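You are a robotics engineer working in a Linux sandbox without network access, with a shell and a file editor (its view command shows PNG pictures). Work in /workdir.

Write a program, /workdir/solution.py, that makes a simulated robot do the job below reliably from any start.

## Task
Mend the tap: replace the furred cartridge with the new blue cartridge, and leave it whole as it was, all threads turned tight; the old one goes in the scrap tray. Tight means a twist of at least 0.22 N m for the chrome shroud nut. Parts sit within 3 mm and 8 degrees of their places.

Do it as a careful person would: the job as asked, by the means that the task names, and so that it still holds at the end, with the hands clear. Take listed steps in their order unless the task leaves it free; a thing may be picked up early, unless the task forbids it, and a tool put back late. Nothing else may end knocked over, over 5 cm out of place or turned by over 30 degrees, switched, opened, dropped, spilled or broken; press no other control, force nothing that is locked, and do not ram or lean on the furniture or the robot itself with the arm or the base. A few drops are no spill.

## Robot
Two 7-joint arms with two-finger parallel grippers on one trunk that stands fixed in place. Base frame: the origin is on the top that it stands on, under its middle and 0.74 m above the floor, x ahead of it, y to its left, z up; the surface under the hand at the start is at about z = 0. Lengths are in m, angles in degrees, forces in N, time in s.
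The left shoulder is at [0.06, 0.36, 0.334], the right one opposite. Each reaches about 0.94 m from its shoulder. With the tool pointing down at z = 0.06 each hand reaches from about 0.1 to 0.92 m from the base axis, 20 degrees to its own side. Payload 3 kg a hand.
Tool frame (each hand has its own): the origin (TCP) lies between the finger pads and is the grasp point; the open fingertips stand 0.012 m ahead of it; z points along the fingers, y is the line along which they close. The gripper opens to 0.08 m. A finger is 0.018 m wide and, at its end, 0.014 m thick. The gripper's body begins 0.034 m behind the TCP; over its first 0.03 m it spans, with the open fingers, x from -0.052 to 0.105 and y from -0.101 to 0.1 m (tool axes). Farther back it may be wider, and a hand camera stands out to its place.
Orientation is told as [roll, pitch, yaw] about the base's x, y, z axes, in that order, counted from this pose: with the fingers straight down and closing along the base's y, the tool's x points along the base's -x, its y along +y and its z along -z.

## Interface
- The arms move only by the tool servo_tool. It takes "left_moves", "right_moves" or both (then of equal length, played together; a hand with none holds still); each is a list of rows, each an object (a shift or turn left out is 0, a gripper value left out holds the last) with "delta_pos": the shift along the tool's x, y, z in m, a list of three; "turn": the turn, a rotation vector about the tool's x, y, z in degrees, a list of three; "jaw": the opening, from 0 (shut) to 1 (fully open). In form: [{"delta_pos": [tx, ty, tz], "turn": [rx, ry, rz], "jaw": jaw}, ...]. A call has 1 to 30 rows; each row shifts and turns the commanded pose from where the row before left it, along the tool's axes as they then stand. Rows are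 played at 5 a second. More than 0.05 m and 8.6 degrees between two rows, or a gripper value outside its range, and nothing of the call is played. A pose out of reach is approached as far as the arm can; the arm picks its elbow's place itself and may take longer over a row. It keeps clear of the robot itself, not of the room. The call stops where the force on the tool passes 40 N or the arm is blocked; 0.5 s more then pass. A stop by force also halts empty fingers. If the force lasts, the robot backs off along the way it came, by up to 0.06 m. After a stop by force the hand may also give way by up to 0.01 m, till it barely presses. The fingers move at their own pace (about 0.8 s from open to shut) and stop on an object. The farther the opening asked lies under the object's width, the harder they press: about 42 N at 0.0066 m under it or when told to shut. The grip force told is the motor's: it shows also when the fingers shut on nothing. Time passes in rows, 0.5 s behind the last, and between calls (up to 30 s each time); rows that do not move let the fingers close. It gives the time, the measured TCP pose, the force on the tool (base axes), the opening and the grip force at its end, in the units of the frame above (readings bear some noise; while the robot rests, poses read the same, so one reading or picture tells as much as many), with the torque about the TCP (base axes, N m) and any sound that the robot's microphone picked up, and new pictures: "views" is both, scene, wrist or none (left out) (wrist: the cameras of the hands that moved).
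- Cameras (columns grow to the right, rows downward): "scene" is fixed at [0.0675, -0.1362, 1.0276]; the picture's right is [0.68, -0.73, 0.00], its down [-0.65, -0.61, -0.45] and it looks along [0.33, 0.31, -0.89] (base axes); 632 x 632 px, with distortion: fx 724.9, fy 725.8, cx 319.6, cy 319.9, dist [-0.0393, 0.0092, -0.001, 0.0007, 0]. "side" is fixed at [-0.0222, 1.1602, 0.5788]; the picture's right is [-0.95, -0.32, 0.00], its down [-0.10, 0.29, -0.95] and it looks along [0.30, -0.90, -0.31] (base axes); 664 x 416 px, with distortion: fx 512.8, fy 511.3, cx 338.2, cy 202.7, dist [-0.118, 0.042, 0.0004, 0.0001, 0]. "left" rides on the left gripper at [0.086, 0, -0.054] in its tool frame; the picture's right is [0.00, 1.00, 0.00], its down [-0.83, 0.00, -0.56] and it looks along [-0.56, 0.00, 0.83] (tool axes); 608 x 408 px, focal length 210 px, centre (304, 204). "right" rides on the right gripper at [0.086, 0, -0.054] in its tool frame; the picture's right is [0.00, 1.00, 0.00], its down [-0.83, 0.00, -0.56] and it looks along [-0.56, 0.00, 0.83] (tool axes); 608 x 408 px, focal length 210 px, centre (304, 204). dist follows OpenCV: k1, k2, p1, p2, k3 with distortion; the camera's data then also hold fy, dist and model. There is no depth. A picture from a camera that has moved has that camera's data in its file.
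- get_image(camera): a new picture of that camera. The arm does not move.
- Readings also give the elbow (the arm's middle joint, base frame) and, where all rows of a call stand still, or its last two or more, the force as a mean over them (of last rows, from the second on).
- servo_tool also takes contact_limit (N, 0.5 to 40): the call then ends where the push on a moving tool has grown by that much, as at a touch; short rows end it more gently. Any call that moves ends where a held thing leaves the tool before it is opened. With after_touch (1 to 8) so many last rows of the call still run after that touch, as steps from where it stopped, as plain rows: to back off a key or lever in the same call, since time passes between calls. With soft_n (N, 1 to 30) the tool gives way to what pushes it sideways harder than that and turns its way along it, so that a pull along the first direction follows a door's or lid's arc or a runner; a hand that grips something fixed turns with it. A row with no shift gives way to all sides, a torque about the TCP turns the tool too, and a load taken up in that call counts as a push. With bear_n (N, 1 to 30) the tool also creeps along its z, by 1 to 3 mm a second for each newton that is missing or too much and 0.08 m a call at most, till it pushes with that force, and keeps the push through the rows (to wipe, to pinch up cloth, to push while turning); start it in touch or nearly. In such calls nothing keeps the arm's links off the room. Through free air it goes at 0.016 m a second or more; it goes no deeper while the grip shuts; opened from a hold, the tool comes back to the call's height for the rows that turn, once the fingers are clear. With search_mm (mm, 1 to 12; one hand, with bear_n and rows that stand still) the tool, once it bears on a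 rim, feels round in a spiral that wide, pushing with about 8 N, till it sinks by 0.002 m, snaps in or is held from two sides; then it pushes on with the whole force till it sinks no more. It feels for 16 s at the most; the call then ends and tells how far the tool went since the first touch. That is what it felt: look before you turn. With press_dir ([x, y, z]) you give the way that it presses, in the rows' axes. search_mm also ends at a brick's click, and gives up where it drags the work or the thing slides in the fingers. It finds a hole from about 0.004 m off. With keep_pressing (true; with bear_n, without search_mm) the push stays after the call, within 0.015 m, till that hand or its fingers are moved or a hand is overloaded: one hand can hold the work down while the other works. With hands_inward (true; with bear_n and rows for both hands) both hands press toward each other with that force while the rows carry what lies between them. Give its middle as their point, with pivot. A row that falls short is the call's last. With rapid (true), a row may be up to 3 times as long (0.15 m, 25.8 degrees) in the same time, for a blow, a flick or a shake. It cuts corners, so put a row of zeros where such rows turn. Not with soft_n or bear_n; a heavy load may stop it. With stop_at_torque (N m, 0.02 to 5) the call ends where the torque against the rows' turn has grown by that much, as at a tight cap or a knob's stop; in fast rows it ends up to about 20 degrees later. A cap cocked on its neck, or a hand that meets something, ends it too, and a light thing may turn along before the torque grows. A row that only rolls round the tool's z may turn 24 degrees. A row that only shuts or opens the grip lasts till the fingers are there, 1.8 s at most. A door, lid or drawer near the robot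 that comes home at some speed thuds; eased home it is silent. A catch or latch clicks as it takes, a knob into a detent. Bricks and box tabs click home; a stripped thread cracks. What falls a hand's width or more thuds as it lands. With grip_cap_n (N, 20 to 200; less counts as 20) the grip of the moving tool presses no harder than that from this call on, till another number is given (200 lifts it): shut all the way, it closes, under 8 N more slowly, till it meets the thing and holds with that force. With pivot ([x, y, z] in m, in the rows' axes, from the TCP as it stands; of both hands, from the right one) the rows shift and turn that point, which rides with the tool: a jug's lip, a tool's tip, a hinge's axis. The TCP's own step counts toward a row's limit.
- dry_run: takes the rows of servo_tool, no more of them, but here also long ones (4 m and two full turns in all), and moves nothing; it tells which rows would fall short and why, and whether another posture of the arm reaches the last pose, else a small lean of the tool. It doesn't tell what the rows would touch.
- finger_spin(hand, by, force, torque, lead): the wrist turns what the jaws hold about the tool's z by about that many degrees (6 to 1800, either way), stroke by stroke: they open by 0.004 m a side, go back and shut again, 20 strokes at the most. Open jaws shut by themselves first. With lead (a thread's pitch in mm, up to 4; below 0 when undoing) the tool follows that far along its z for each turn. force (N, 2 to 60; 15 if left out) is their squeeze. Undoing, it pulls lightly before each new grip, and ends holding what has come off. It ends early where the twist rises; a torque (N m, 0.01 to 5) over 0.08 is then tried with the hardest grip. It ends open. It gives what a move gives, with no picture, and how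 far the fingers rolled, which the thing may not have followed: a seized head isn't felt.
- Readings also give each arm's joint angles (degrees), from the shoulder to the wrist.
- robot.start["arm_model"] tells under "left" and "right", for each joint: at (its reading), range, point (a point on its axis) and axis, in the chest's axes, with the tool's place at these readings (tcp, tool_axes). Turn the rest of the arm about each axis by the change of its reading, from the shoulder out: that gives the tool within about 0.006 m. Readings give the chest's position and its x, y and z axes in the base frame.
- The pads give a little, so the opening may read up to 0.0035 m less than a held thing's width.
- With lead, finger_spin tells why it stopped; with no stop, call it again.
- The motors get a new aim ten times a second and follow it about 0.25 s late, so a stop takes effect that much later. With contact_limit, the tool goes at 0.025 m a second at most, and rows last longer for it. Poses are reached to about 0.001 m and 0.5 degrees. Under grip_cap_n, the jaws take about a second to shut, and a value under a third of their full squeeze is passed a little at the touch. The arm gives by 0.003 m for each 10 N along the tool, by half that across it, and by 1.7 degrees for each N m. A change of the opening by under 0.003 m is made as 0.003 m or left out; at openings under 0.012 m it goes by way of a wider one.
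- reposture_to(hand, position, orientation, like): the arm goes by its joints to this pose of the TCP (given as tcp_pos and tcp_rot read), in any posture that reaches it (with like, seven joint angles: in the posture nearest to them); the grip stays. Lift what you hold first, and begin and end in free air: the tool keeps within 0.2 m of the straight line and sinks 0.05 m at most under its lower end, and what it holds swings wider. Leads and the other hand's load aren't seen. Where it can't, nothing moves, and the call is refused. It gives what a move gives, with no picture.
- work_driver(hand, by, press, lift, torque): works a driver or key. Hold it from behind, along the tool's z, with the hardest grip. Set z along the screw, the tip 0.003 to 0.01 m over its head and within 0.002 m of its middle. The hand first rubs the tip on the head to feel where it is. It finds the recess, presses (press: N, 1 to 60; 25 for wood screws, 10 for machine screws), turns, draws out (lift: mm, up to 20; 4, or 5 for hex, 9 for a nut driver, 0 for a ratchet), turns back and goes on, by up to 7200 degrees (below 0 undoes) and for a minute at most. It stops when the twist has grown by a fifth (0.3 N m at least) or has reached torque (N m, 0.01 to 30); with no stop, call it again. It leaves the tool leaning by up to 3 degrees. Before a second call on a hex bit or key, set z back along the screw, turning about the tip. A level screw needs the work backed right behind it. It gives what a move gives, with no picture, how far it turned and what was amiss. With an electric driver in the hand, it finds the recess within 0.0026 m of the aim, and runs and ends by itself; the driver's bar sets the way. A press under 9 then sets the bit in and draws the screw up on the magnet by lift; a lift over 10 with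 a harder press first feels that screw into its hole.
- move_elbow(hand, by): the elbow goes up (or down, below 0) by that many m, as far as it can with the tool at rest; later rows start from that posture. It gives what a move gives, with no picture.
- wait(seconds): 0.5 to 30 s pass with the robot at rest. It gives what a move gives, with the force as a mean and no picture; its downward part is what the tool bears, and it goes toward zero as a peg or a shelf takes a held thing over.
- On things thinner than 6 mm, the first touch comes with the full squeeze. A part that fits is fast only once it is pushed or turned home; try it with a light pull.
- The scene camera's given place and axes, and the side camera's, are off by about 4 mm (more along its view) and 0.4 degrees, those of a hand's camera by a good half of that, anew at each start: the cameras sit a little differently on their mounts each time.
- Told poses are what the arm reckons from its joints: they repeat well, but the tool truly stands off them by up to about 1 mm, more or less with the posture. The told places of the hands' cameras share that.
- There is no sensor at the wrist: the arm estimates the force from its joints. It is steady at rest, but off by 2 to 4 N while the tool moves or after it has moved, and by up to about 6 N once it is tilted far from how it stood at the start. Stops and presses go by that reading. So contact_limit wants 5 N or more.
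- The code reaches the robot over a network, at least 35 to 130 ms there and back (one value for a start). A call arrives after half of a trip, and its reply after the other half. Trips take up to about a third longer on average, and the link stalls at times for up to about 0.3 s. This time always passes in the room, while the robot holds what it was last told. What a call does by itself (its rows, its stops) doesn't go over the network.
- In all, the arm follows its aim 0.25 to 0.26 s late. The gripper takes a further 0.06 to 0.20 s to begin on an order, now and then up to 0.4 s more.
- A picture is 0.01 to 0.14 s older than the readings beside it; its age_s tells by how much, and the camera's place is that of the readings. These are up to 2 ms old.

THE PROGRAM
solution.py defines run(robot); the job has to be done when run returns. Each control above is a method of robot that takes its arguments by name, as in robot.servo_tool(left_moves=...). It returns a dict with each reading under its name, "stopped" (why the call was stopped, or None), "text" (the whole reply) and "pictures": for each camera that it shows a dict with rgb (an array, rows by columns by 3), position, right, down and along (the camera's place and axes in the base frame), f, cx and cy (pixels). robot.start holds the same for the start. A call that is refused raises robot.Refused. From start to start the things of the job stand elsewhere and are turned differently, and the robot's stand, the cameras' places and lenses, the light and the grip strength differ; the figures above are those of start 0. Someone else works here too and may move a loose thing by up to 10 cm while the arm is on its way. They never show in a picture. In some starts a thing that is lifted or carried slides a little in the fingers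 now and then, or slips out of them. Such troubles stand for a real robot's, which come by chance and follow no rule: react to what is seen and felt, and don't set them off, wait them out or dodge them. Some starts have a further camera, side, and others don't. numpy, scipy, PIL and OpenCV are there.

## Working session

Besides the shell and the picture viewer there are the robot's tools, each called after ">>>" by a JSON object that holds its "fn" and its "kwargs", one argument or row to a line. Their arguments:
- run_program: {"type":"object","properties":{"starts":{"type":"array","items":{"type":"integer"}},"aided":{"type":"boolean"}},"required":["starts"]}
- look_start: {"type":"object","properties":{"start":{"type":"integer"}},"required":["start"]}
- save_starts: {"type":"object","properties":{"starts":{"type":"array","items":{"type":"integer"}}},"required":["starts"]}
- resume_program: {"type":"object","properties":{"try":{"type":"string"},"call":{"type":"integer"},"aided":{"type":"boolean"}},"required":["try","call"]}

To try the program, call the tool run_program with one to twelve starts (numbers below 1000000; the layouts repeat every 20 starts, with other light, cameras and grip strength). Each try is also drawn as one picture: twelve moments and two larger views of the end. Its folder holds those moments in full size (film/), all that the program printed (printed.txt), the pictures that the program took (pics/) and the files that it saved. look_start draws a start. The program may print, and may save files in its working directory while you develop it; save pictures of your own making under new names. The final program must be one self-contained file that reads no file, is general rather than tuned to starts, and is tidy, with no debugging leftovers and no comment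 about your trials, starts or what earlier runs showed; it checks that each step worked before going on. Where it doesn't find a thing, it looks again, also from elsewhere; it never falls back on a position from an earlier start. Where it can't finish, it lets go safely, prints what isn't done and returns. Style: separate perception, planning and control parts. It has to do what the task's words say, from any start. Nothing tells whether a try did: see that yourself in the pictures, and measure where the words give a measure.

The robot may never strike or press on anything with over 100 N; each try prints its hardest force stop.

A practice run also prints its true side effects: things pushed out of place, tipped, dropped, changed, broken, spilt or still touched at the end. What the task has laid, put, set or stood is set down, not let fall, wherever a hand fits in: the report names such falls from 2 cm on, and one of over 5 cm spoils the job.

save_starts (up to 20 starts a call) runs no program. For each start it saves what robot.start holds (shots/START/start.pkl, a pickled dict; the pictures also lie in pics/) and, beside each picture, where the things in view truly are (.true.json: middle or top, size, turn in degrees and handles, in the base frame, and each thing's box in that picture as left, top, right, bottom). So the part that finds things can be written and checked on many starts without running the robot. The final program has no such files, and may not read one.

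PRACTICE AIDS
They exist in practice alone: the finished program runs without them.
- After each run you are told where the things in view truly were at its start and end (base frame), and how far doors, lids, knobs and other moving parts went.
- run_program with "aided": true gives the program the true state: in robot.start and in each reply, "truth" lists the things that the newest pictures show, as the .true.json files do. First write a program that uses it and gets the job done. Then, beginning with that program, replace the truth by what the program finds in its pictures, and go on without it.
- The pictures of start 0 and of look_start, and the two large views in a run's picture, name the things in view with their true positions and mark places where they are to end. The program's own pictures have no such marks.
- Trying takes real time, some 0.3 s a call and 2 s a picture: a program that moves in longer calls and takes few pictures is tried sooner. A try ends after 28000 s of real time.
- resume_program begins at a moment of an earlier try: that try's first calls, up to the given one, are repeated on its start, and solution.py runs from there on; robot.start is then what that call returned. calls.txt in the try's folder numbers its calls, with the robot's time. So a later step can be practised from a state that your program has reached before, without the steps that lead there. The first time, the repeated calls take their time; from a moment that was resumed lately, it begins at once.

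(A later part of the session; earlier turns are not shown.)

View /workdir/runs/077_start282/film.png

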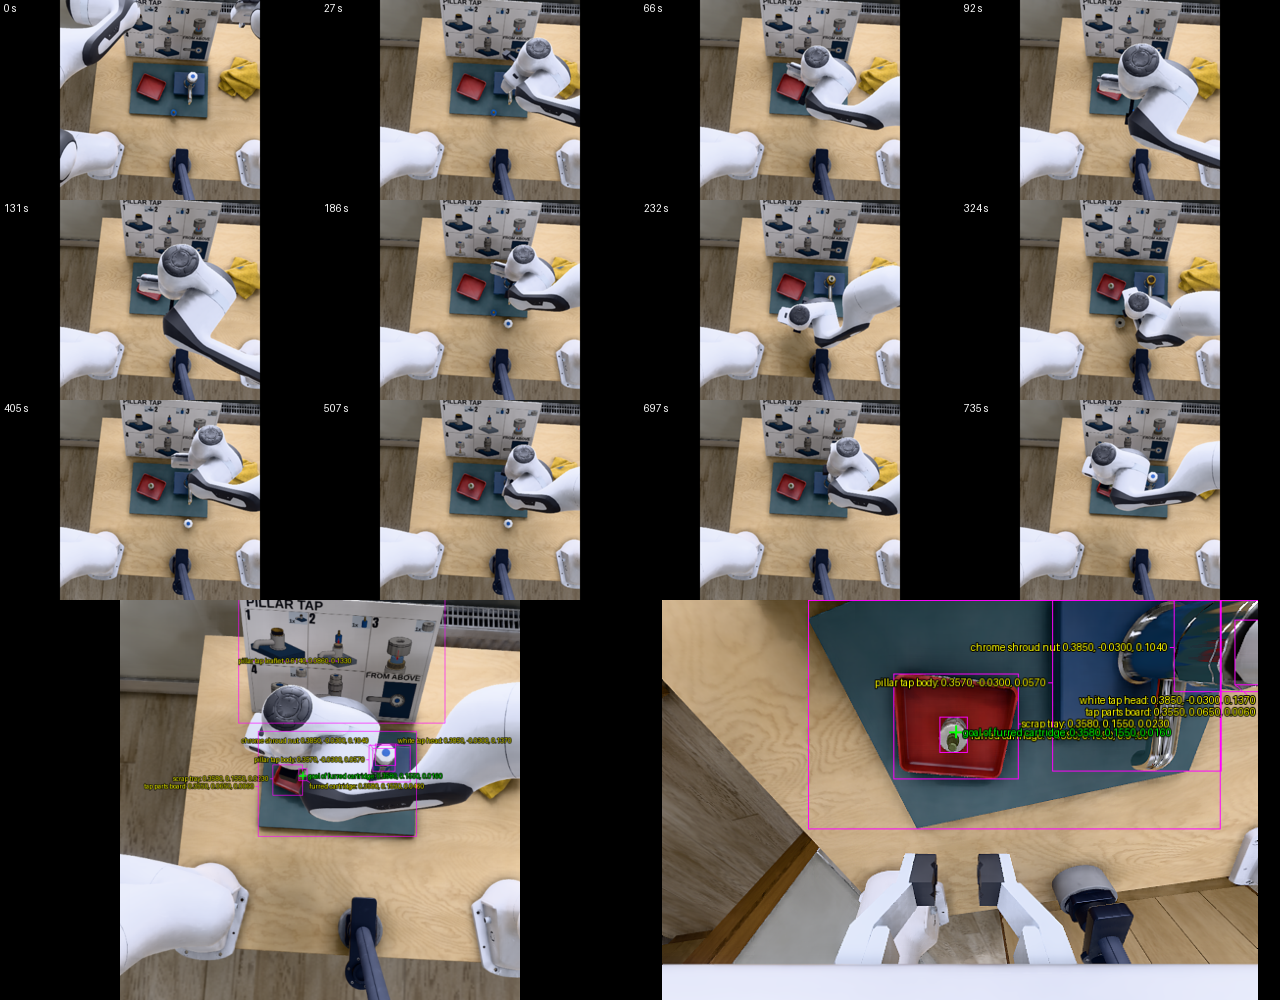

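View /workdir/runs/077_start281/film.png

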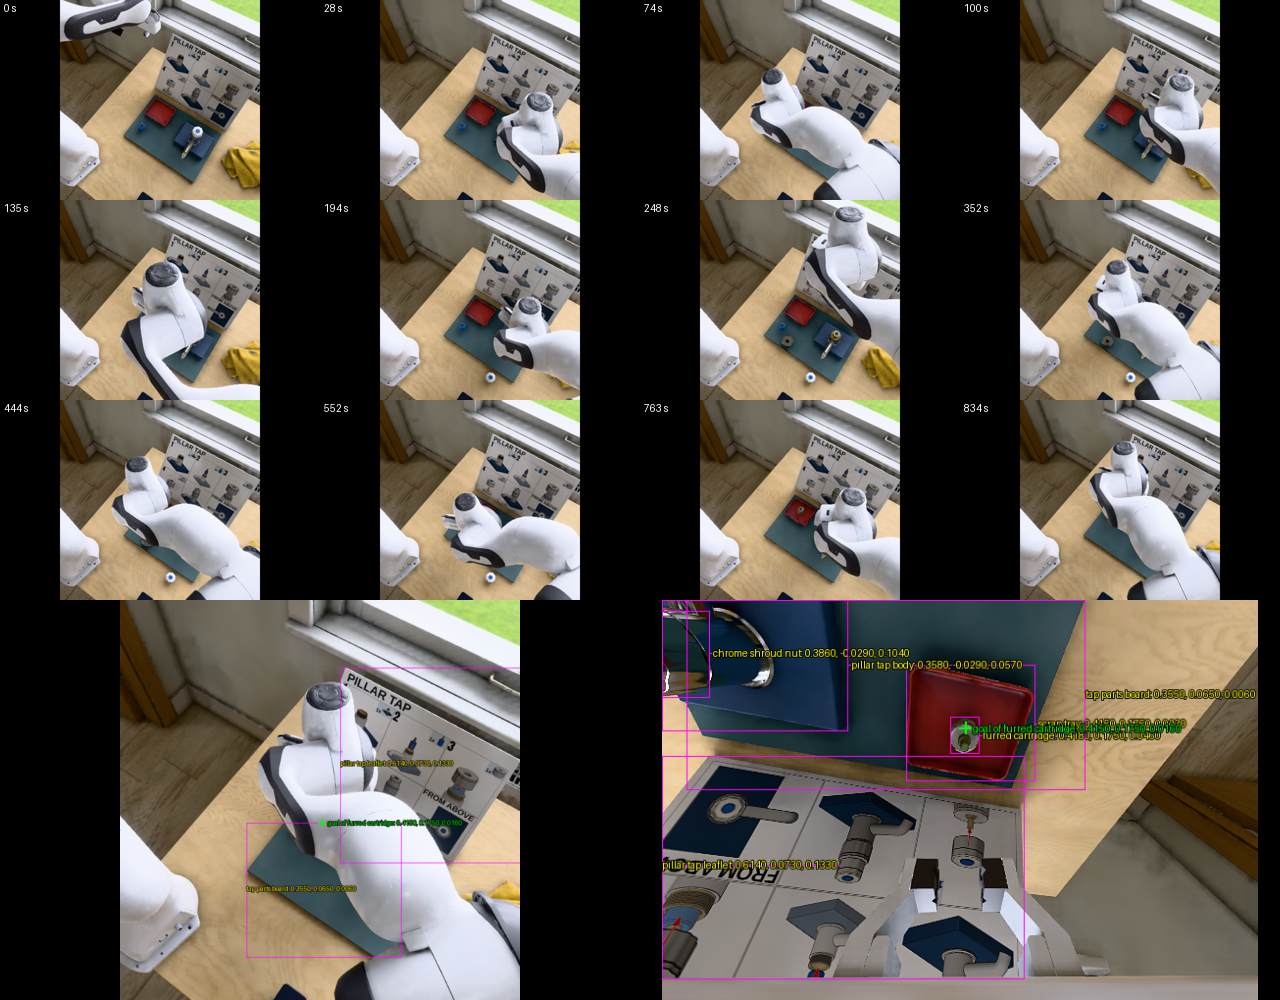

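```bash
cd /workdir; for s in 280 281 282 283 286; do echo == $s; awk '{print $0}' runs/077_start$s/calls.txt | grep -oE 'servo_tool|dry_run|get_image|finger_spin|reposture_to|wait|move_elbow' | sort | uniq -c | tr '\n' ' '; echo; done; sed -n 420,900p solution.py
```

```text
== 280
     73 dry_run      71 get_image       4 reposture_to     245 servo_tool 
== 281
     88 dry_run      88 get_image       5 reposture_to     275 servo_tool 
== 282
     60 dry_run      59 get_image       2 reposture_to     370 servo_tool 
== 283
     60 dry_run      59 get_image       3 reposture_to     218 servo_tool 
== 286
     72 dry_run      71 get_image       4 reposture_to     237 servo_tool 
    return pose


def fit_perched(part, views, near):
    """The best fit of a part that is caught in any attitude on something near that place."""
    points = near + grid(*[np.arange(-0.02, 0.021, 0.004)] * 3)
    axes = [Rotation.from_euler("yz", [lean, yaw], degrees=True).apply(UP) for lean in range(0, 181, 18)
            for yaw in np.linspace(0, 360, 1 + int(19 * np.sin(np.radians(lean))), endpoint=False)]
    scores = np.array([part.match(views, points, axis, 1.5, part.sketch) for axis in axes])
    guesses = [Pose(points[scores[i].argmax()], axes[i]) for i in np.argsort(-scores.max(1))[:6]]
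    return max((fit_askew(part, views, guess) for guess in guesses), key=lambda fit: fit.score)


def fit_slide(part, view, centre):
    """How far a held upright part has slid down in the fingers from that place."""
    slides = np.arange(-0.003, 0.024, 0.0003)
    return float(slides[part.match([view], centre - slides[:, None] * UP, UP, 0.9).argmax()])


def find_again(part, views, pose):
    """The part's exact pose, if the last of the views shows it at about that pose; else None."""
    near, far = (fit_again(part, views[-1:], pose, reach) for reach in (0.0015, 0.015))
    least = max(LIKENESS / 2, 0.8 * far.score)
    if any(fit.score > least and apart(fit.centre, pose.centre) < 0.005 for fit in (near, far)):
        return fit_again(part, views, pose, 0.003)
    return None


def lobe_yaw(part, views, pose):
    """The heading of one of the lobes of the upright part."""
    yaws = np.arange(0, 360 / part.lobes, 1.0)
    around = np.arange(0, 360, 3.0)
    phase = np.radians(part.lobes * (around - yaws[:, None]))[..., None]
    out, ahead = direction(around), direction(around + 90)
    radius, ripple = part.radius - 0.0002, 0.0064 / part.lobes
    points = pose.centre + part.drums[0][1] * UP + (radius + ripple * np.cos(phase)) * out
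    tangents = ahead - part.lobes * ripple / radius * np.sin(phase) * out
    return float(yaws[sum(view.along_edges(points, tangents, 1.0, 0.6) for view in views).argmax()])


def calibrate(views, near):
    """The camera's error on its mount, and the tap's place, from views all round the head."""
    pixels = [view.project(fit_on_tap(HEAD, [view], near, 0.02).centre + HEAD.half * UP) for view in views]

    def misfit(x):
        for view in views:
            view.remount(x[2:])
        seen = np.ravel([view.project(np.array([x[0], x[1], TAP_TOP])) for view in views])
        return np.r_[(seen - np.ravel(pixels)) / 0.4, x[2:5] / 0.002, x[5:] / 0.004]

    best = least_squares(misfit, np.r_[near[:2], np.zeros(6)], x_scale=1e-3, loss="soft_l1", f_scale=2).x
    misfit(best)
    return best[2:], np.array([best[0], best[1], 0.0])



# ======================================================================
# Planning
# ======================================================================

FULL_OPENING, RAKE_OPENING = 0.08, 0.066
FINGER_TIP = 0.012                        # ahead of the TCP
CAMERA_BACK, CAMERA_UP = 0.086, 0.054     # of the camera from the TCP, with the hand straight down
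OWN_SHOULDER, OTHER_SHOULDER = np.array([0.06, -0.36, 0.334]), np.array([0.06, 0.36, 0.334])
TILT_RANGE = (-40, 62)                    # at which the fingers get near the table before the hand's body
EASY_TILTS = (-25, 35)
SEARCH_REACH = 0.13
PARKING_GAP = 0.075                       # between the middles of parts that are set down
NUT_LOBE = 360 / NUT.lobes
GRASP_TILTS = (0, 8, -8, 15, -15, 23, -23, 30, -30, 38, -38, 45, 52, 56)
SKEWS = (90, 20, -20, 70, -70, 35, -35, 55, -55)
CARTRIDGE_ENDS = (-0.024, 0.022, 0.029)   # its foot, and two places on its spindle
SPINDLE_WIDTH = 0.0095


def attitude(yaw, tilt):
    """The tool's axes: straight down, with the wrist leaning by tilt toward the heading yaw."""
    return Rotation.from_euler("ZY", [yaw, 180 + tilt], degrees=True).as_matrix()


@dataclass(frozen=True)
class Stance:
    """A pose of the hand. Its yaw isn't wrapped, so it also tells how far the wrist is wound."""
    at: np.ndarray
    yaw: float
    tilt: float = 0.0

    @property
    def axes(self):
        return attitude(self.yaw, self.tilt)

    def shifted(self, by):
        return replace(self, at=self.at + by)

    def at_height(self, z):
        return replace(self, at=at_height(self.at, z))

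    def like(self, other):
        return apart(self.at, other.at) < 0.01 and np.hypot(self.yaw - other.yaw, self.tilt - other.tilt) < 14

    def toward(self, other, share):
        return Stance(self.at + share * (other.at - self.at), self.yaw + share * (other.yaw - self.yaw),
                      self.tilt + share * (other.tilt - self.tilt))


@dataclass(frozen=True)
class Hold:
    """How a part sits in the hand: its middle and the way its top points, in the tool's axes."""
    part: Part
    offset: np.ndarray
    axis: np.ndarray

    @classmethod
    def of(cls, part, pose, stance):
        axis = pose.axis @ stance.axes
        if abs(axis[1]) < 0.26:             # so nearly along the pads that they pull it straight
            axis = unit(axis * [1, 0, 1])
        return cls(part, (pose.centre - stance.at) @ stance.axes * [1, 0, 1], axis)

    @classmethod
    def from_above(cls, part):
        return cls(part, part.grip * UP, -UP)

    @property
    def askew(self):
        return self.axis[1] != 0

    @property
    def lean(self):
        """How far its top leans toward the hand's yaw, with the hand straight down."""
        return np.degrees(np.arctan2(-self.axis[0], -self.axis[2]))

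    @property
    def width(self):
        tips = np.array([[-0.009, 0, FINGER_TIP], [0.009, 0, FINGER_TIP]])
        by_spindle = ((tips - self.offset) @ self.axis).min() > self.part.drums[0][1]
        return SPINDLE_WIDTH if by_spindle else self.part.width(self.axis, NORTH)

    @property
    def opening(self):
        """The opening of the fingers that passes round it."""
        return round(min(self.width + 0.018, FULL_OPENING), 3)

    def fits(self, width):
        """Whether fingers that shut to this width have the part in this way."""
        return width > 0.02 if self.askew else abs(width - self.width) < 0.004

    def pose(self, stance):
        return Pose(stance.at + stance.axes @ self.offset, stance.axes @ self.axis)

    def below_hand(self, yaw, tilt):
        """From the TCP to the point under the part's middle on which it would rest."""
        pose = self.pose(Stance(np.zeros(3), yaw, tilt))
        return pose.centre - self.part.extent(pose.axis) * UP

    def settled(self, stance):
        """The pose into which the part rocks when it is let go in that stance."""
        pose = self.pose(stance)
        level, rest = unit(at_height(pose.axis, 0.0)), np.radians(90 * round(pose.lean / 90))
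        axis = np.sin(rest) * level + np.cos(rest) * UP
        before, after = self.part.extent(pose.axis), self.part.extent(axis)
        rolled = (rest - np.radians(pose.lean)) * (before + after) / 2
        return Pose(pose.centre + rolled * level + (after - before) * UP, axis)


def mid_yaw(p):
    """The hand's yaw at p with the wrist in the middle of its range."""
    return heading(p - OWN_SHOULDER) + 45


def unwound(yaw, p):
    return mid_yaw(p) + wrap(yaw - mid_yaw(p))


def grip_yaw(part, pose, views, turn=0.0):
    """The hand's yaw about that far from the middle of its range; on the nut, two lobes then face the pads."""
    yaw = mid_yaw(pose.centre) + turn
    return yaw + wrap(lobe_yaw(NUT, views, pose) - yaw, NUT_LOBE) if part is NUT else yaw


def reach_margin(at, yaw, tilt):
    """Roughly how far the hand is within its reach; the robot's dry run has the last word."""
    back = np.sin(np.radians(tilt)) * direction(yaw) + np.cos(np.radians(tilt)) * UP
    wrist = at + 0.21 * back
    arm = wrist - OWN_SHOULDER
    along, across = (arm * back).sum(-1), np.linalg.norm(np.cross(arm, back), axis=-1)
    stretch, bend = np.hypot(across - 0.088, along), np.degrees(np.arctan2(across, -along))
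    return np.min([0.715 - stretch, stretch - 0.21, (bend - 25) / 400, (154 - np.abs(yaw - mid_yaw(at))) / 400,
                   apart(wrist, OTHER_SHOULDER) - 0.2, apart(at, OTHER_SHOULDER) - 0.12,
                   apart(wrist, np.zeros(3)) - 0.12, apart(at, np.zeros(3)) - 0.1], 0)


def varied(stances):
    """Of stances that are much alike, only the first."""
    given = set()
    for stance in stances:
        kind = (stance.at[0] // 0.035, stance.at[1] // 0.035, stance.yaw // 25)
        if kind not in given:
            given.add(kind)
            yield stance


@cache
def hand_points(opening):
    """Points on the fingers, the gripper's body, the camera and the wrist, in the tool's axes."""
    shell = [(0.007, -0.034), (0.02, -0.034), (0.022, -0.047), (0.023, -0.06), (0.027, -0.08), (0.031, -0.1),
             (0.031, -0.12)]
    body = [(side * x, y, z) for x, z in shell for side in (-1, 1) for y in np.linspace(-0.101, 0.101, 19)]
    fittings = [(-0.036, -0.045), (-0.052, -0.045), (-0.052, -0.068), (-0.052, -0.09), (0.045, -0.08), (0.06, -0.07),
                (0.075, -0.06), (0.086, -0.053), (0.097, -0.049), (0.107, -0.065), (0.1, -0.085)]
    body += [(x, y, z) for x, z in fittings for y in (-0.018, -0.006, 0.006, 0.018)]
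    fingers = [(x, side * (opening / 2 + share * (0.014 + 0.9 * max(0, -0.004 - z))), z)
               for z in np.linspace(-0.034, FINGER_TIP, 7) for x in (-0.009, 0, 0.009)
               for side in (-1, 1) for share in (0, 0.5, 1)]
    wrist = [0.08 * direction(a) + z * UP for a in np.arange(0.0, 360, 15) for z in np.arange(-0.28, -0.12, 0.03)]
    return np.array(body + fingers + wrist)


def clearance(heights, points):
    return (points[..., 2] - on_map(heights, points)).min(-1)


@dataclass
class Layout:
    """What is known of the work place."""
    board: Rectangle
    tray: Rectangle
    tap: np.ndarray
    plain: np.ndarray                               # the map's cells that show bare board or table
    stack: list                                     # what is on the tap, from below
    loose: dict = field(default_factory=dict)       # the other parts' poses

    @property
    def plate(self):
        return Rectangle(self.tap, self.board.yaw, PLATE_SIZE)

    @property
    def spout(self):
        return Rectangle(self.tap - SPOUT_SIZE[0] / 2 * direction(self.board.yaw), self.board.yaw, SPOUT_SIZE)

    @property
    def top(self):
        """How high the tap stands as it now is."""
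        return max(part.seat + part.half for part in self.stack)

    def lift(self, part):
        self.loose.pop(part, None)
        if part in self.stack:
            self.stack.remove(part)

    def lay(self, part, pose):
        self.lift(part)
        self.loose[part] = pose
        self.plain |= apart(MAP, pose.centre) < 0.05

    def mount(self, part):
        self.lift(part)
        self.stack.append(part)

    def set_aside(self, part):
        return part in self.loose and apart(self.loose[part].centre, self.tap) > 0.05

    def parts_near(self, point, reach):
        return [part for part, pose in self.loose.items() if apart(pose.centre, point) < reach]

    def in_tray(self, part):
        pose = self.loose.get(part)
        return pose is not None and self.tray.outside(pose.centre) < -0.015

    def behind(self, points):
        """How far the points lie beyond the board's far edge."""
        return self.board.local(points)[..., 0] - BOARD_SIZE[0] / 2

    def floor(self, points, margin=0.0):
        """The height on which a part would rest at these points, with every surface grown by the margin."""
        return np.max([(self.board.outside(points) < margin) * BOARD_TOP,
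                       (self.tray.outside(points) < margin) * TRAY_FLOOR,
                       (self.plate.outside(points) < margin) * PLATE_TOP], 0)

    def heights(self, without=None, tray_filled=False):
        """A map of how high the hand has to stay."""
        margin, top = 0.005, self.stack[-1]
        from_tray = self.tray.outside(MAP)
        behind = self.behind(MAP) - max([0.0] + [self.behind(pose.centre) + 0.012 for pose in self.loose.values()])
        solids = [(np.abs(from_tray + 0.003) < 0.003 + margin, TRAY_RIM),
                  ((from_tray < 0) & tray_filled, TRAY_FLOOR + 2 * OLD.half),
                  (self.spout.outside(MAP) < 0.003, SPOUT_TOP),
                  (apart(MAP, self.tap) < TAP_RADIUS + 0.002, top.seat + top.half),
                  (apart(MAP, self.tap) < 0.012, self.top),
                  (~self.plain & (self.board.outside(MAP) > 0), 0.06),           # cloth and other clutter
                  (behind > 0.005, np.clip(2.1 * behind, 0, 0.27))]              # the leaflet, behind all the parts
        for part, pose in self.loose.items():
            if part is not without:
                solids += [(apart(MAP, pose.centre + h * pose.axis) < radius + margin,
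                            pose.centre[2] + h * pose.axis[2] + radius * np.hypot(*pose.axis[:2]))
                           for low, high, radius in part.drums for h in np.linspace(low, high, 3)]
        return np.max([self.floor(MAP, margin)] + [where * (z + 0.003) for where, z in solids], 0)

    def resting_places(self, points):
        """The points with their floors; those near an edge come twice, once for each side."""
        low, high = self.floor(points, -0.006), self.floor(points, 0.006)
        return np.concatenate([points, points[high > low]]), np.concatenate([low, high[high > low]])

    def hiding_places(self, centre):
        """The resting places round that centre which no known thing takes up."""
        points = square_of_points(at_height(centre, 0.0), SEARCH_REACH, 0.005)
        free = (self.behind(points) < 0.04) & (apart(points, self.tap) > TAP_RADIUS + 0.008)
        for part, pose in self.loose.items():
            free &= apart(points, pose.centre) > part.radius + 0.008
        return self.resting_places(points[free])

    def search_centres(self, first):
        """That place, then others that cover the board and the table round it, the nearest first."""
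        steps = grid([-0.16, 0.05], [-0.46, -0.23, 0.0, 0.23]) @ direction(self.board.yaw + np.array([0.0, 90.0]))
        return [first] + sorted(self.board.centre + steps, key=lambda centre: apart(centre, first))

    def free_spots(self, part):
        """Places on bare board or table for the part; first those near the tap with room for the hand all round."""
        spots = MAP[::3, ::3]
        room = np.min([CELL * cv2.distanceTransform(self.plain.astype(np.uint8), cv2.DIST_L2, 5)[::3, ::3]]
                      + [thing.outside(spots) for thing in (self.tray, self.plate, self.spout)], 0)
        edge = self.board.outside(spots)
        good = (room > 0.04) & (np.abs(edge) > max(part.half, part.radius) + 0.005)
        good &= (edge < 0.22) & (self.behind(spots) < 0)
        for other, pose in self.loose.items():
            good &= (apart(spots, pose.centre) > PARKING_GAP) | (other is part)
        spots, room = at_height(spots[good], self.floor(spots[good])), room[good]
        ease = reach_margin(spots, mid_yaw(spots), 0.0)
        cost = apart(spots, self.tap) + 3 * np.maximum(0, 0.06 - ease) + 3 * np.maximum(0, 0.09 - room)
        return spots[np.argsort(cost)]


def plan_route(start, goal, heights, hold=None):
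    """Up, across and down, no higher than needed to clear everything on the way."""
    points = hand_points(0.08)
    if hold is not None:
        size = max(hold.part.radius, hold.part.half * np.hypot(*hold.axis[:2]))
        points = np.vstack([points, grid([-size, 0, size], [-size, 0, size], [hold.offset[2] + hold.part.half])])
    level = 0.0
    for share in np.linspace(0, 1, 40):
        stance = start.toward(goal, share).at_height(0.0)
        swept = points @ stance.axes.T + stance.at
        level = max(level, 0.025 - clearance(heights, swept), 0.1 - swept[:, 2].min())
    return [start.at_height(max(level, start.at[2])), goal.at_height(max(level, goal.at[2])), goal]


def plan_looks(point, height, yaw, heights):
    """Stances at that height from which the camera has a clear view of the point, the best near that yaw first."""
    options = []
    for at in square_of_points(at_height(point, height), 0.16, 0.02):
        for turn in np.arange(-150.0, 151, 30):
            eye = at - CAMERA_BACK * direction(yaw + turn) + CAMERA_UP * UP
            ahead, aside = direction(yaw + turn + np.array([0, 90])) @ (point - eye) / (eye[2] - point[2])
            if 0.12 < ahead < 0.72 and abs(aside) < 0.7:
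                cramp = 10 * max(0.0, 0.28 - apart(at, OTHER_SHOULDER))
                options.append((np.hypot(ahead - 0.45, aside) + abs(turn) / 150 + cramp, at, yaw + turn, eye))
    for _, at, turned, eye in sorted(options, key=lambda option: option[0]):
        stance = Stance(at, unwound(turned, at))
        sight = point + np.linspace(0, 1, 30)[:, None] * (eye - point)
        sight = sight[apart(sight, point) > 0.04]
        if (reach_margin(at, stance.yaw, 0.0) > 0.01 and (not len(sight) or clearance(heights, sight) > 0)
                and clearance(heights, hand_points(0.08) @ stance.axes.T + at) > 0.015):
            yield stance


def grip_height(part, pose, tilt, skew):
    """Where along the part's axis the fingers take it best."""
    low, high = part.drums[0][:2]
    if skew:
        return 0.0 if abs(skew) > 60 else (low + high) / 2
    if pose.lean < 10 and tilt == 0:
        return part.grip
    return low + 0.007 if pose.lean > 135 else high - 0.009


def plan_grasps(part, pose, heights, yaw, tilts=GRASP_TILTS, skew=0, along=0.0, short=0.0):
    """Stances that take the part, the least tilted and nearest to that yaw first.

    A part that lies is taken across its body, or that far askew to it, or that far along its axis.
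    The fingers may stop short of that point.
    """
    if abs(pose.axis[2]) > 0.985:
        yaws = yaw + np.arange(0.0, 360, NUT_LOBE if part is NUT else 10)
    else:
        yaws = heading(pose.axis) + skew + np.array([0.0, 180])
    hand = hand_points(Hold.of(part, pose, Stance(pose.centre + along * pose.axis, yaws[0])).opening)
    yaws = sorted(unwound(yaws, pose.centre), key=lambda turned: abs(turned - yaw))
    for tilt in tilts:
        point = pose.centre + (along or grip_height(part, pose, tilt, skew)) * pose.axis
        options = []
        for turned in yaws:
            stance = Stance(point + short * np.sin(np.radians(tilt)) * direction(turned), turned, tilt)
            rise = max(0.0, 0.002 - clearance(heights, hand @ stance.axes.T + stance.at))
            margin = reach_margin(stance.at, turned, tilt)
            if rise < 0.007 and margin > 0:
                options.append((rise > 0.002, -min(margin, 0.04), len(options), stance.shifted(rise * UP)))
        yield from varied(option[-1] for option in sorted(options))


def plan_any_grasps(part, pose, heights, yaw):
    """Grasps that at least get the part away from where it is: a few of each kind, the surest kinds first."""
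    kinds = [{}]
    if abs(pose.axis[2]) < 0.5:
        kinds += [{"along": along} for along in CARTRIDGE_ENDS if part in (OLD, NEW)]
        kinds += [{"skew": skew} for skew in SKEWS]
    for short, kind in product((0.0, 0.011), kinds):
        yield from islice(plan_grasps(part, pose, heights, yaw, short=short, **kind), 3 if kind else 8)


def plan_set_downs(hold, tilt, spots, heights, yaw):
    """Stances with that tilt that rest the held part on one of the spots, in the order of the spots."""
    options = []
    for turn in np.arange(-180.0, 180, 15):
        at = spots - hold.below_hand(yaw + turn, tilt)
        turned = unwound(yaw + turn, at)
        hand = hand_points(hold.opening) @ attitude(yaw + turn, tilt).T
        margin = reach_margin(at, turned, tilt)
        good = np.flatnonzero(margin > 0.005)
        good = good[clearance(heights, at[good, None] + hand) > 0.0005]
        options += [(i + abs(turn) / 5 + 2000 * max(0, 0.04 - margin[i]), Stance(at[i], turned[i], tilt)) for i in good]
    return varied(stance for _, stance in sorted(options, key=lambda option: option[0]))


def resting_tilts(hold):
    """The leans in which the held part can come to rest, the nearest to upright first, and the hand's tilt for each.

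    Let go at under half the angle that tips it over, a part rocks the rest of the way, which spares a hard tilt.
    """
    tipping = np.degrees(np.arctan2(hold.part.radius, hold.part.half))
    options = []
    for lean in (0, 90, -90, 180):
        exact, slack = wrap(lean - hold.lean), (90 - tipping if abs(lean) == 90 else tipping) / 2
        options.append((abs(lean), float(np.clip(np.clip(exact, *EASY_TILTS), exact - slack, exact + slack))))
    return [(lean, tilt) for lean, tilt in options if TILT_RANGE[0] <= tilt <= TILT_RANGE[1]]


def grasp_from_above(part, pose, heights, yaw):
    return next(plan_grasps(part, pose, heights, yaw, tilts=[0]), None)


def righting_grasp(part, pose, heights, yaw):
    """A grasp by which the part can be brought nearer to upright; or None."""
    return next((grasp for grasp in plan_grasps(part, pose, heights, yaw)
                 if reach_margin(grasp.at, grasp.yaw, grasp.tilt) > 0.02
                 for lean, tilt in resting_tilts(Hold.of(part, pose, grasp))
                 if lean < pose.lean - 45 and -35 < tilt < 50), None)


def plan_parking(hold, tilt, layout, yaw, next_grasp=grasp_from_above):
    """Stances that rest the held part on a free spot, each with the grasp by which the job can go on from there."""
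    heights = layout.heights(without=hold.part, tray_filled=OLD in layout.stack)
    for stance in plan_set_downs(hold, tilt, layout.free_spots(hold.part), heights, yaw):
        grasp = next_grasp(hold.part, hold.settled(stance), heights, stance.yaw)
        if grasp:
            yield stance, grasp


def plan_moves(part, pose, layout, yaw):
    """Grasps, each with its set-downs, that bring an awkward part nearer to upright, else to a better place."""
    heights = layout.heights(without=part)
    options = {}
    for grasp in plan_grasps(part, pose, heights, yaw):
        for lean, tilt in resting_tilts(Hold.of(part, pose, grasp)):
            strain = max(grasp.tilt, -1.5 * grasp.tilt, tilt, -1.5 * tilt)
            options.setdefault((lean, round(strain), round(tilt)), []).append(grasp)
    for rank, grasp in enumerate(islice(plan_any_grasps(part, pose, heights, yaw), 24)):
        options[90 * round(pose.lean / 90), 100 + rank, grasp.tilt] = [grasp]
    aims = [(0, grasp_from_above)] + list(product((90, 180), (righting_grasp, grasp_from_above)))
    for (wanted, next_grasp), ((lean, _, tilt), grasps) in product(aims, sorted(options.items())):
        for grasp in grasps[:3] if lean == wanted < pose.lean + 45 else ():
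            yield grasp, plan_parking(Hold.of(part, pose, grasp), tilt, layout, grasp.yaw, next_grasp)


def plan_rakes(part, pose, layout):
    """Pairs of stances between which a fingertip pushes a cramped part free, each with the part's new pose."""
    heights = layout.heights(without=part)
    body = pose.centre + np.mean(part.drums[0][:2]) * pose.axis
    rim = body + (part.radius - 0.003) * direction(np.arange(0, 360, 30))
    top = min(pose.centre[2] + part.extent(-pose.axis), body[2] + part.radius)
    for length, way in grid([0.04, 0.06, 0.09], np.arange(0, 360, 10)):
        path = np.linspace(0, length, 8)[:, None] * direction(way)
```

```bash
cd /workdir; sed -n 900,1290p solution.py
```

```text
        path = np.linspace(0, length, 8)[:, None] * direction(way)
        blocked = (on_map(heights, rim + path[:, None]) > layout.floor(pose.centre) + 0.005).sum(1)
        freed = replace(pose, centre=pose.centre + path[-1] - (RAKE_OPENING / 2 - part.radius) * direction(way))
        if blocked[-1] or blocked.max() > blocked[0] or not any(plan_grasps(part, freed, heights, 0.0)):
            continue
        for depth, tilt, side in grid([0.012, 0.006], [0, 20, -20, 35, 50], [-90, 90]):
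            hand = hand_points(RAKE_OPENING) @ attitude(way + side, tilt).T
            at = at_height(body, top - depth) - hand[hand[:, 2] < hand[:, 2].min() + 1e-4].mean(0)
            start = Stance(at, unwound(way + side, at), tilt)
            if clearance(heights, at + hand + path[:, None]).min() > 0 < reach_margin(at + path, start.yaw, tilt).min():
                yield start, start.shifted(path[-1]), freed


def plan_scrapping(hold, layout):
    """Stances that rest the held part in the tray: in its middle and untipped if that is in reach."""
    heights = layout.heights(without=hold.part)
    spots = square_of_points(at_height(layout.tray.centre, TRAY_FLOOR), 0.04, 0.01)
    spots = spots[np.argsort(apart(spots, layout.tray.centre))]
    for lean, tilt in sorted(resting_tilts(hold), key=lambda option: abs(option[1]))[:1]:
        inside = spots[layout.tray.outside(spots) < -(hold.part.half + 0.009 if abs(lean) == 90 else 0.028)]
        for tip in (0, 15, -15, 30, -30):
            yield from islice(plan_set_downs(hold, tilt + tip, inside, heights, mid_yaw(layout.tray.centre)), 8)



# ======================================================================
# Control
# ======================================================================

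HOVER = 0.06                              # over a grasp, where the hand takes a last look
SURVEY_HEIGHT, SAFE_HEIGHT = 0.38, 0.2
LEFT_REST = Stance(np.array([0.33, 0.82, 0.45]), 50.0)
LEFT_POSTURE = (20, 0, -80, 90, 0, 90, 0)     # which turns the shoulder's housing out of the right hand's way
TIGHT = 0.5                               # N m as the arm reads it, which covers that reading's error
ATTEMPTS = 10
MOST_ROWS = 30                            # in one call
NUT_HOLD = Hold.from_above(NUT)
GOES_ON = {BORE: (OLD, NEW), OLD: (NUT,), NEW: (NUT,), NUT: (HEAD,), HEAD: ()}


class Mishap(Exception):
    """A step went wrong; another attempt may do better."""


class NoView(Mishap):
    """The hand's camera can't be brought to see a place."""


class Cramped(Mishap):
    """The hand can't get at a part where it is."""


class Arm:
    """Moves one hand, and notices when it loses what it holds."""

    def __init__(self, robot, side):
        self.robot, self.side, self.reply = robot, side, robot.start
        self.opening = FULL_OPENING
        self.hold = None
        self.barred = []            # stances that were tried in vain
        self.resync()

    def read(self, name):
        return np.array(self.reply[f"{self.side}_{name}"])

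    @property
    def axes(self):
        return Rotation.from_euler("xyz", self.read("tcp_rot"), degrees=True).as_matrix() @ attitude(0, 0)

    @property
    def stance(self):
        at, (x, y, z) = self.read("tcp_pos"), self.axes.T
        return Stance(at, unwound(heading(y) - 90, at), np.degrees(np.arctan2(x[2], -z[2])))

    @property
    def height(self):
        return float(self.read("tcp_pos")[2])

    def resync(self):
        """Rows count from the pose last commanded; after a stop that is the measured one."""
        self.aim, self.aim_axes = self.stance, self.axes
        self.doubt = 1.0            # how much of the next error counts as an error of the aim

    def servo(self, rows, **options):
        """Play the rows; tells whether they ran to their end."""
        for first in range(0, len(rows), MOST_ROWS):
            try:
                self.reply = self.robot.servo_tool(**{f"{self.side}_moves": rows[first:first + MOST_ROWS]}, **options)
            except self.robot.Refused as refusal:
                self.resync()
                raise Mishap(f"a move was refused ({refusal})") from refusal
            if self.hold and (self.read("width") < 0.004 or "left the tool" in self.reply["text"]):
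                part, self.hold = self.hold.part, None
                self.resync()
                raise Mishap(f"the {part.name} slipped out of the fingers")
            if self.reply["stopped"] or "out of reach" in self.reply["text"]:
                self.resync()
                return False
        return True

    def rows(self, route, step, turn):
        """Rows from the commanded pose along the route, with a still one at each corner."""
        rows, start, at, axes = [], self.aim, self.aim.at, self.aim_axes
        for goal in route:
            count = int(max(np.linalg.norm(goal.at - start.at) / step,
                            np.hypot(goal.yaw - start.yaw, goal.tilt - start.tilt) / turn)) + 1
            for stance in (start.toward(goal, (i + 1) / count) for i in range(count)):
                rows.append({"delta_pos": ((stance.at - at) @ axes).tolist(),
                             "turn": Rotation.from_matrix(axes.T @ stance.axes).as_rotvec(degrees=True).tolist()})
                at, axes = stance.at, stance.axes
            rows.append({})
            start = goal
        return rows

    def go(self, *route, step=0.03, **options):
        """Move in straight lines through these stances; tells whether the hand got there."""
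        if not self.servo(self.rows(route, step, 7.5), **options):
            return False
        self.aim = route[-1].toward(self.stance, self.doubt)
        self.aim_axes = self.aim.axes @ Rotation.from_rotvec(
            self.doubt * Rotation.from_matrix(self.aim.axes.T @ self.axes).as_rotvec()).as_matrix()
        self.doubt = 0.3
        return True

    def reach_round(self, part, stance):
        """Lower the open fingers gently round the part."""
        if not self.go(stance, step=0.005, contact_limit=10):
            self.barred.append(stance)
            raise Mishap(f"the fingers met something on their way to the {part.name}")

    def rise(self, z, step=0.02):
        if self.aim.at[2] < z and not self.go(self.aim.at_height(z), step=step) and self.reply["stopped"]:
            raise Mishap("the hand can't rise")

    def roll(self, by, rise=0.0, step=20.0, **options):
        """Turn the upright hand about its own axis; tells whether it turned all the way."""
        count = int(np.ceil(abs(by) / step))
        if not self.servo([{"turn": [0, 0, -by / count], "delta_pos": [0, 0, -rise / count]}] * count, **options):
            return False
        self.aim = Stance(self.aim.at + rise * UP, self.aim.yaw + by, self.aim.tilt)
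        self.aim_axes = self.aim_axes @ Rotation.from_euler("z", -by, degrees=True).as_matrix()
        return True

    def rock(self, touch):
        """Press lightly down from that stance, and tip the hand to and fro."""
        for tip in (0, 9, -9, 0):
            self.go(replace(touch.shifted(-0.005 * UP), tilt=touch.tilt + tip), step=0.004)

    def reposture(self, like):
        """Take the posture nearest to these joint angles; the hand ends where it is."""
        with suppress(self.robot.Refused):
            self.reply = self.robot.reposture_to(
                hand=self.side, position=self.read("tcp_pos").tolist(), orientation=self.read("tcp_rot").tolist(),
                like=[float(angle) for angle in like])
            self.resync()

    def straighten(self):
        """The elbow drifts aside as the hand goes to and fro; bring it back on top, high over everything."""
        if self.hold is None and abs(self.read("joint angles")[2]) > 40:
            self.rise(SURVEY_HEIGHT, step=0.04)
            bearing = heading(self.aim.at - OWN_SHOULDER)
            self.reposture((bearing, 0, 0, 120, 0, 55, bearing - self.aim.yaw))

    def open(self, opening=None):
        """Let go: open the fingers that far, or as far as they were before they shut."""
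        self.hold, self.opening = None, opening or self.opening
        if abs(self.read("width") - self.opening) > 0.003:
            self.servo([{"jaw": self.opening / FULL_OPENING}])

    def shut_on(self, hold):
        """Shut the fingers, and check by their opening that they have the part in that way."""
        self.servo([{"jaw": 0.0}])
        if not hold.fits(self.read("width") + 0.001):
            raise Mishap(f"the fingers didn't get the {hold.part.name}")

    def pulls_free(self):
        """Whether what the fingers grip follows a light pull upward."""
        before = self.height
        return self.go(self.aim.shifted(0.003 * UP)) and self.height > before + 0.002

    def route(self, goals, heights):
        route = [self.aim]
        for goal in goals:
            route += plan_route(route[-1], goal, heights, self.hold)
        return route[1:]

    def reaches(self, goals, heights):
        """Whether the arm can go to these stances, one after the other."""
        if any(goal.like(stance) for goal in goals for stance in self.barred):
            return False
        route = self.route(goals, heights)
        versions = ([row for row in self.rows(route, 0.02 * size, 12.0 * size) if row] for size in range(1, 30))
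        rows = next(rows for rows in versions if len(rows) <= MOST_ROWS)
        try:
            return "every row is in reach" in self.robot.dry_run(**{f"{self.side}_moves": rows})["text"]
        except self.robot.Refused:
            return False

    def first_in_reach(self, goals, heights):
        return next((goal for goal in islice(goals, 30) if self.reaches([goal], heights)), None)

    def travel(self, goal, heights):
        """Go to the stance over everything in the way, and settle there."""
        route = self.route([goal], heights)
        for _ in range(2):
            if not self.go(*route):
                raise Mishap("the hand was stopped on its way")
            twist = Rotation.from_matrix(goal.axes.T @ self.axes).magnitude()
            if np.linalg.norm(self.stance.at - goal.at) < 0.0015 and twist < np.radians(1.0):
                return
            self.resync()
            route = [goal]

    def feel_down(self, z, beyond):
        """Sink until a touch that is expected at height z; tells whether there was one."""
        goal, last = self.aim.at_height(z - beyond), np.inf
        while not self.go(goal, step=0.0025, contact_limit=6):
            if not self.reply["stopped"]:
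                raise Mishap("the hand can't reach down")
            if self.height < z + 0.002 or last - self.height < 0.001:
                return True
            last = self.height
        return False


class Lookout:
    """Takes the hand's camera to where it is needed, and keeps the layout up to date."""

    def __init__(self, arm):
        self.arm, self.mount, self.layout = arm, np.zeros(6), None
        self.swing = 0.0            # added to all viewing directions, to look from elsewhere
        self.mishap_at = None       # where the hand was when something last went wrong

    def view(self, rows=ROWS_ABOVE_FINGERS):
        side = self.arm.side
        return View(self.arm.robot.get_image(camera=side)["pictures"][side], self.mount, rows)

    def look_at(self, point, height, turns):
        """Views of the point, with the hand at that height and turned that far from the middle of its range."""
        heights = self.layout.heights() if self.layout else np.zeros(MAP.shape[:2])
        yaws = sorted(unwound(mid_yaw(point) + self.swing + np.array(turns, float), point))
        views = []
        self.arm.straighten()
        for yaw in yaws if self.arm.aim.yaw < np.mean(yaws) else yaws[::-1]:
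            stance = self.arm.first_in_reach(plan_looks(point, height, yaw, heights), heights)
            if stance:
                self.arm.travel(stance, heights)
                views.append(self.view())
        if not views:
            raise NoView("there is no place to look from")
        return views

    def survey(self):
        """Look over the whole work place for the board, the tray and free room."""
        old = self.layout
        centre = old.board.centre if old else np.array([0.34, 0.1, 0.0])
        views = self.look_at(at_height(centre, BOARD_TOP), SURVEY_HEIGHT, (-105, -15, 75))
        board = find_rectangle(views, board_colour, BOARD_SIZE, BOARD_TOP)
        tray = find_rectangle(views, tray_colour, TRAY_SIZE, TRAY_RIM - 0.004)
        if board is None or tray is None:
            raise Mishap("the board and the tray aren't both to be seen")
        if old:
            old.board, old.tray, old.plain = board, tray, find_plain(views, board)
            for part, pose in list(old.loose.items()):
                if fit_again(part, views, pose, 0.006).score < LIKENESS / 2:
                    old.lift(part)
                else:
                    old.lay(part, pose)
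        else:
            head = max((fit_on_tap(HEAD, [view], board.centre, 0.2) for view in views), key=lambda fit: fit.score)
            if head.score < LIKENESS:
                raise Mishap("the tap isn't to be seen")
            self.layout = Layout(board, tray, at_height(head.centre, 0.0), find_plain(views, board),
                                 [BORE, OLD, NUT, HEAD])
        return views

    def get_bearings(self):
        """Find the tap and calibrate the camera on it; gives the heading of a lobe of its head."""
        views = self.survey()
        close = self.look_at(at_height(self.layout.tap, TAP_TOP), SAFE_HEIGHT, (-135, -45, 45, 135))
        self.mount, self.layout.tap = calibrate(views + close, self.layout.tap)
        return lobe_yaw(HEAD, close, Pose(at_height(self.layout.tap, HEAD.seat)))

    def tap_views(self, height=SAFE_HEIGHT):
        return self.look_at(at_height(self.layout.tap, self.layout.stack[-1].shoulder), height, (-90, 90))

    def sight_tap(self):
        """Check that the tap shows the part it should and take its place anew; gives the part's pose and the views."""
        layout, part = self.layout, self.layout.stack[-1]
        for height, reach in ((SAFE_HEIGHT, 0.01), (0.3, 0.11), (SAFE_HEIGHT, 0.01)):
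            views = self.tap_views(height)
            pose = fit_on_tap(part, views, layout.tap, reach, np.arange(0, part.proud + 1e-4, 0.0015))
            if pose.score > LIKENESS:
                layout.tap = at_height(pose.centre, 0.0)
                if height == SAFE_HEIGHT:
                    return pose, views
        raise Mishap(f"the {part.name} isn't to be seen on the tap")

    def sight_tray(self):
        views = self.look_at(at_height(self.layout.tray.centre, TRAY_RIM), SAFE_HEIGHT, (-45,))
        tray = find_rectangle(views, tray_colour, TRAY_SIZE, TRAY_RIM - 0.002)
        if tray is None:
            raise Mishap("the tray isn't where it was")
        self.layout.tray = tray

    def examine(self, part, near):
        """Look closely for the loose part near that place; gives the best fit and the views."""
        views = self.look_at(near, near[2] + 0.1, (-60, 60))
        places = self.layout.resting_places(square_of_points(near, 0.03, 0.003))
        fits = {kind: fit_loose(kind, views, *places, 5)[0] for kind in (HEAD, NUT, OLD, NEW)}
        pose, askew = fits[part], fit_askew(part, views, fits[part])
        if 0.6 * LIKENESS < pose.score < CERTAINTY:
            askew = max(askew, fit_perched(part, views, pose.centre + 0.008 * UP), key=lambda fit: fit.score)
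        sunk = askew.centre[2] - part.extent(askew.axis) < self.layout.floor(askew.centre, -0.03) - 0.0035
        if askew.score > max(pose.score + 0.08, CERTAINTY) and not sunk:
            pose = askew
        if any(fit.score > pose.score and apart(fit.centre, pose.centre) < 0.015 for fit in fits.values()):
            return replace(pose, score=0.0), views
        known = self.layout.loose.get(part)
        as_left = known and apart(known.centre, pose.centre) < 0.004 and known.axis @ pose.axis > 0.9
        return replace(pose, score=pose.score + (0.15 if as_left else 0.0)), views

    def examine_tap(self, part):
        """Look for a lost part on the tap, in its place or askew; gives the best fit and the views."""
        layout, views = self.layout, self.tap_views()
        if part in GOES_ON[layout.stack[-1]]:
            pose = fit_on_tap(part, views, layout.tap, 0.008, np.arange(0, 0.028, 0.002))
            if pose.score > LIKENESS:
                layout.mount(part)
                return pose, views
        pose = fit_perched(part, views, at_height(layout.tap, layout.stack[-1].shoulder + 0.02))
        return replace(pose, score=pose.score - 0.05), views       # the tap itself fits a little

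    def search(self, part, centre):
        """Look round that centre for the part, then closely at the two likeliest places."""
        views = self.look_at(at_height(centre, BOARD_TOP), SAFE_HEIGHT, (-120, 0, 120))
        tried = []
        for guess in fit_loose(part, views, *self.layout.hiding_places(centre), 16):
            if len(tried) < 2 and guess.score > 0.6 * LIKENESS and all(apart(guess.centre, p) > 0.025 for p in tried):
                tried.append(guess.centre)
                yield self.examine(part, guess.centre)

    def sightings(self, part):
        """Fits of the loose part with their views, from where it was last to all over the work place."""
        layout, known = self.layout, self.layout.loose.get(part)
        last_place = known.centre if known else layout.board.centre if self.mishap_at is None else self.mishap_at
        if known and apart(known.centre, layout.tap) > TAP_RADIUS:
            yield self.examine(part, known.centre)
        layout.lift(part)
        if apart(last_place, layout.tap) < 0.08:
            yield self.examine_tap(part)
        for centre in layout.search_centres(last_place):
            with suppress(NoView):
                yield from self.search(part, centre)
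        yield self.examine_tap(part)

    def locate(self, part):
        """Find the part wherever it now is; gives its pose and the close views of it."""
        if part in self.layout.stack:
            return self.sight_tap()
        finds = []
        for pose, views in self.sightings(part):
            if part in self.layout.stack:
                return pose, views
            finds.append((pose, views))
            if pose.score > CERTAINTY:
                break
        pose, views = max(finds, key=lambda find: find[0].score)
        if pose.score < LIKENESS:
            raise Mishap(f"the {part.name} isn't to be found")
        self.layout.lay(part, pose)
        return pose, views

    def review(self):
        """Look again for the parts near the last mishap, which may have been knocked."""
        for part in self.layout.parts_near(self.mishap_at, 0.12) if self.layout else ():
            self.locate(part)

    def clings(self, hold, view):
        """Whether the view shows the part that was let go on one of the open fingers rather than below them."""
        part, pose = hold.part, hold.pose(self.arm.stance)
        aside = (self.arm.opening - hold.width) / 2 * self.arm.axes[:, 1]
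        hanging = max(fit_again(part, [view], replace(pose, centre=pose.centre + side * aside), 0.002).score
                      for side in (-1, 1))
        return hanging > max(0.6 * LIKENESS, fit_again(part, [view], self.layout.loose[part], 0.015).score)


class Fitter:
    """The job, step by step. Each step starts from what it finds, so it can be tried again."""

    def __init__(self, robot):
```

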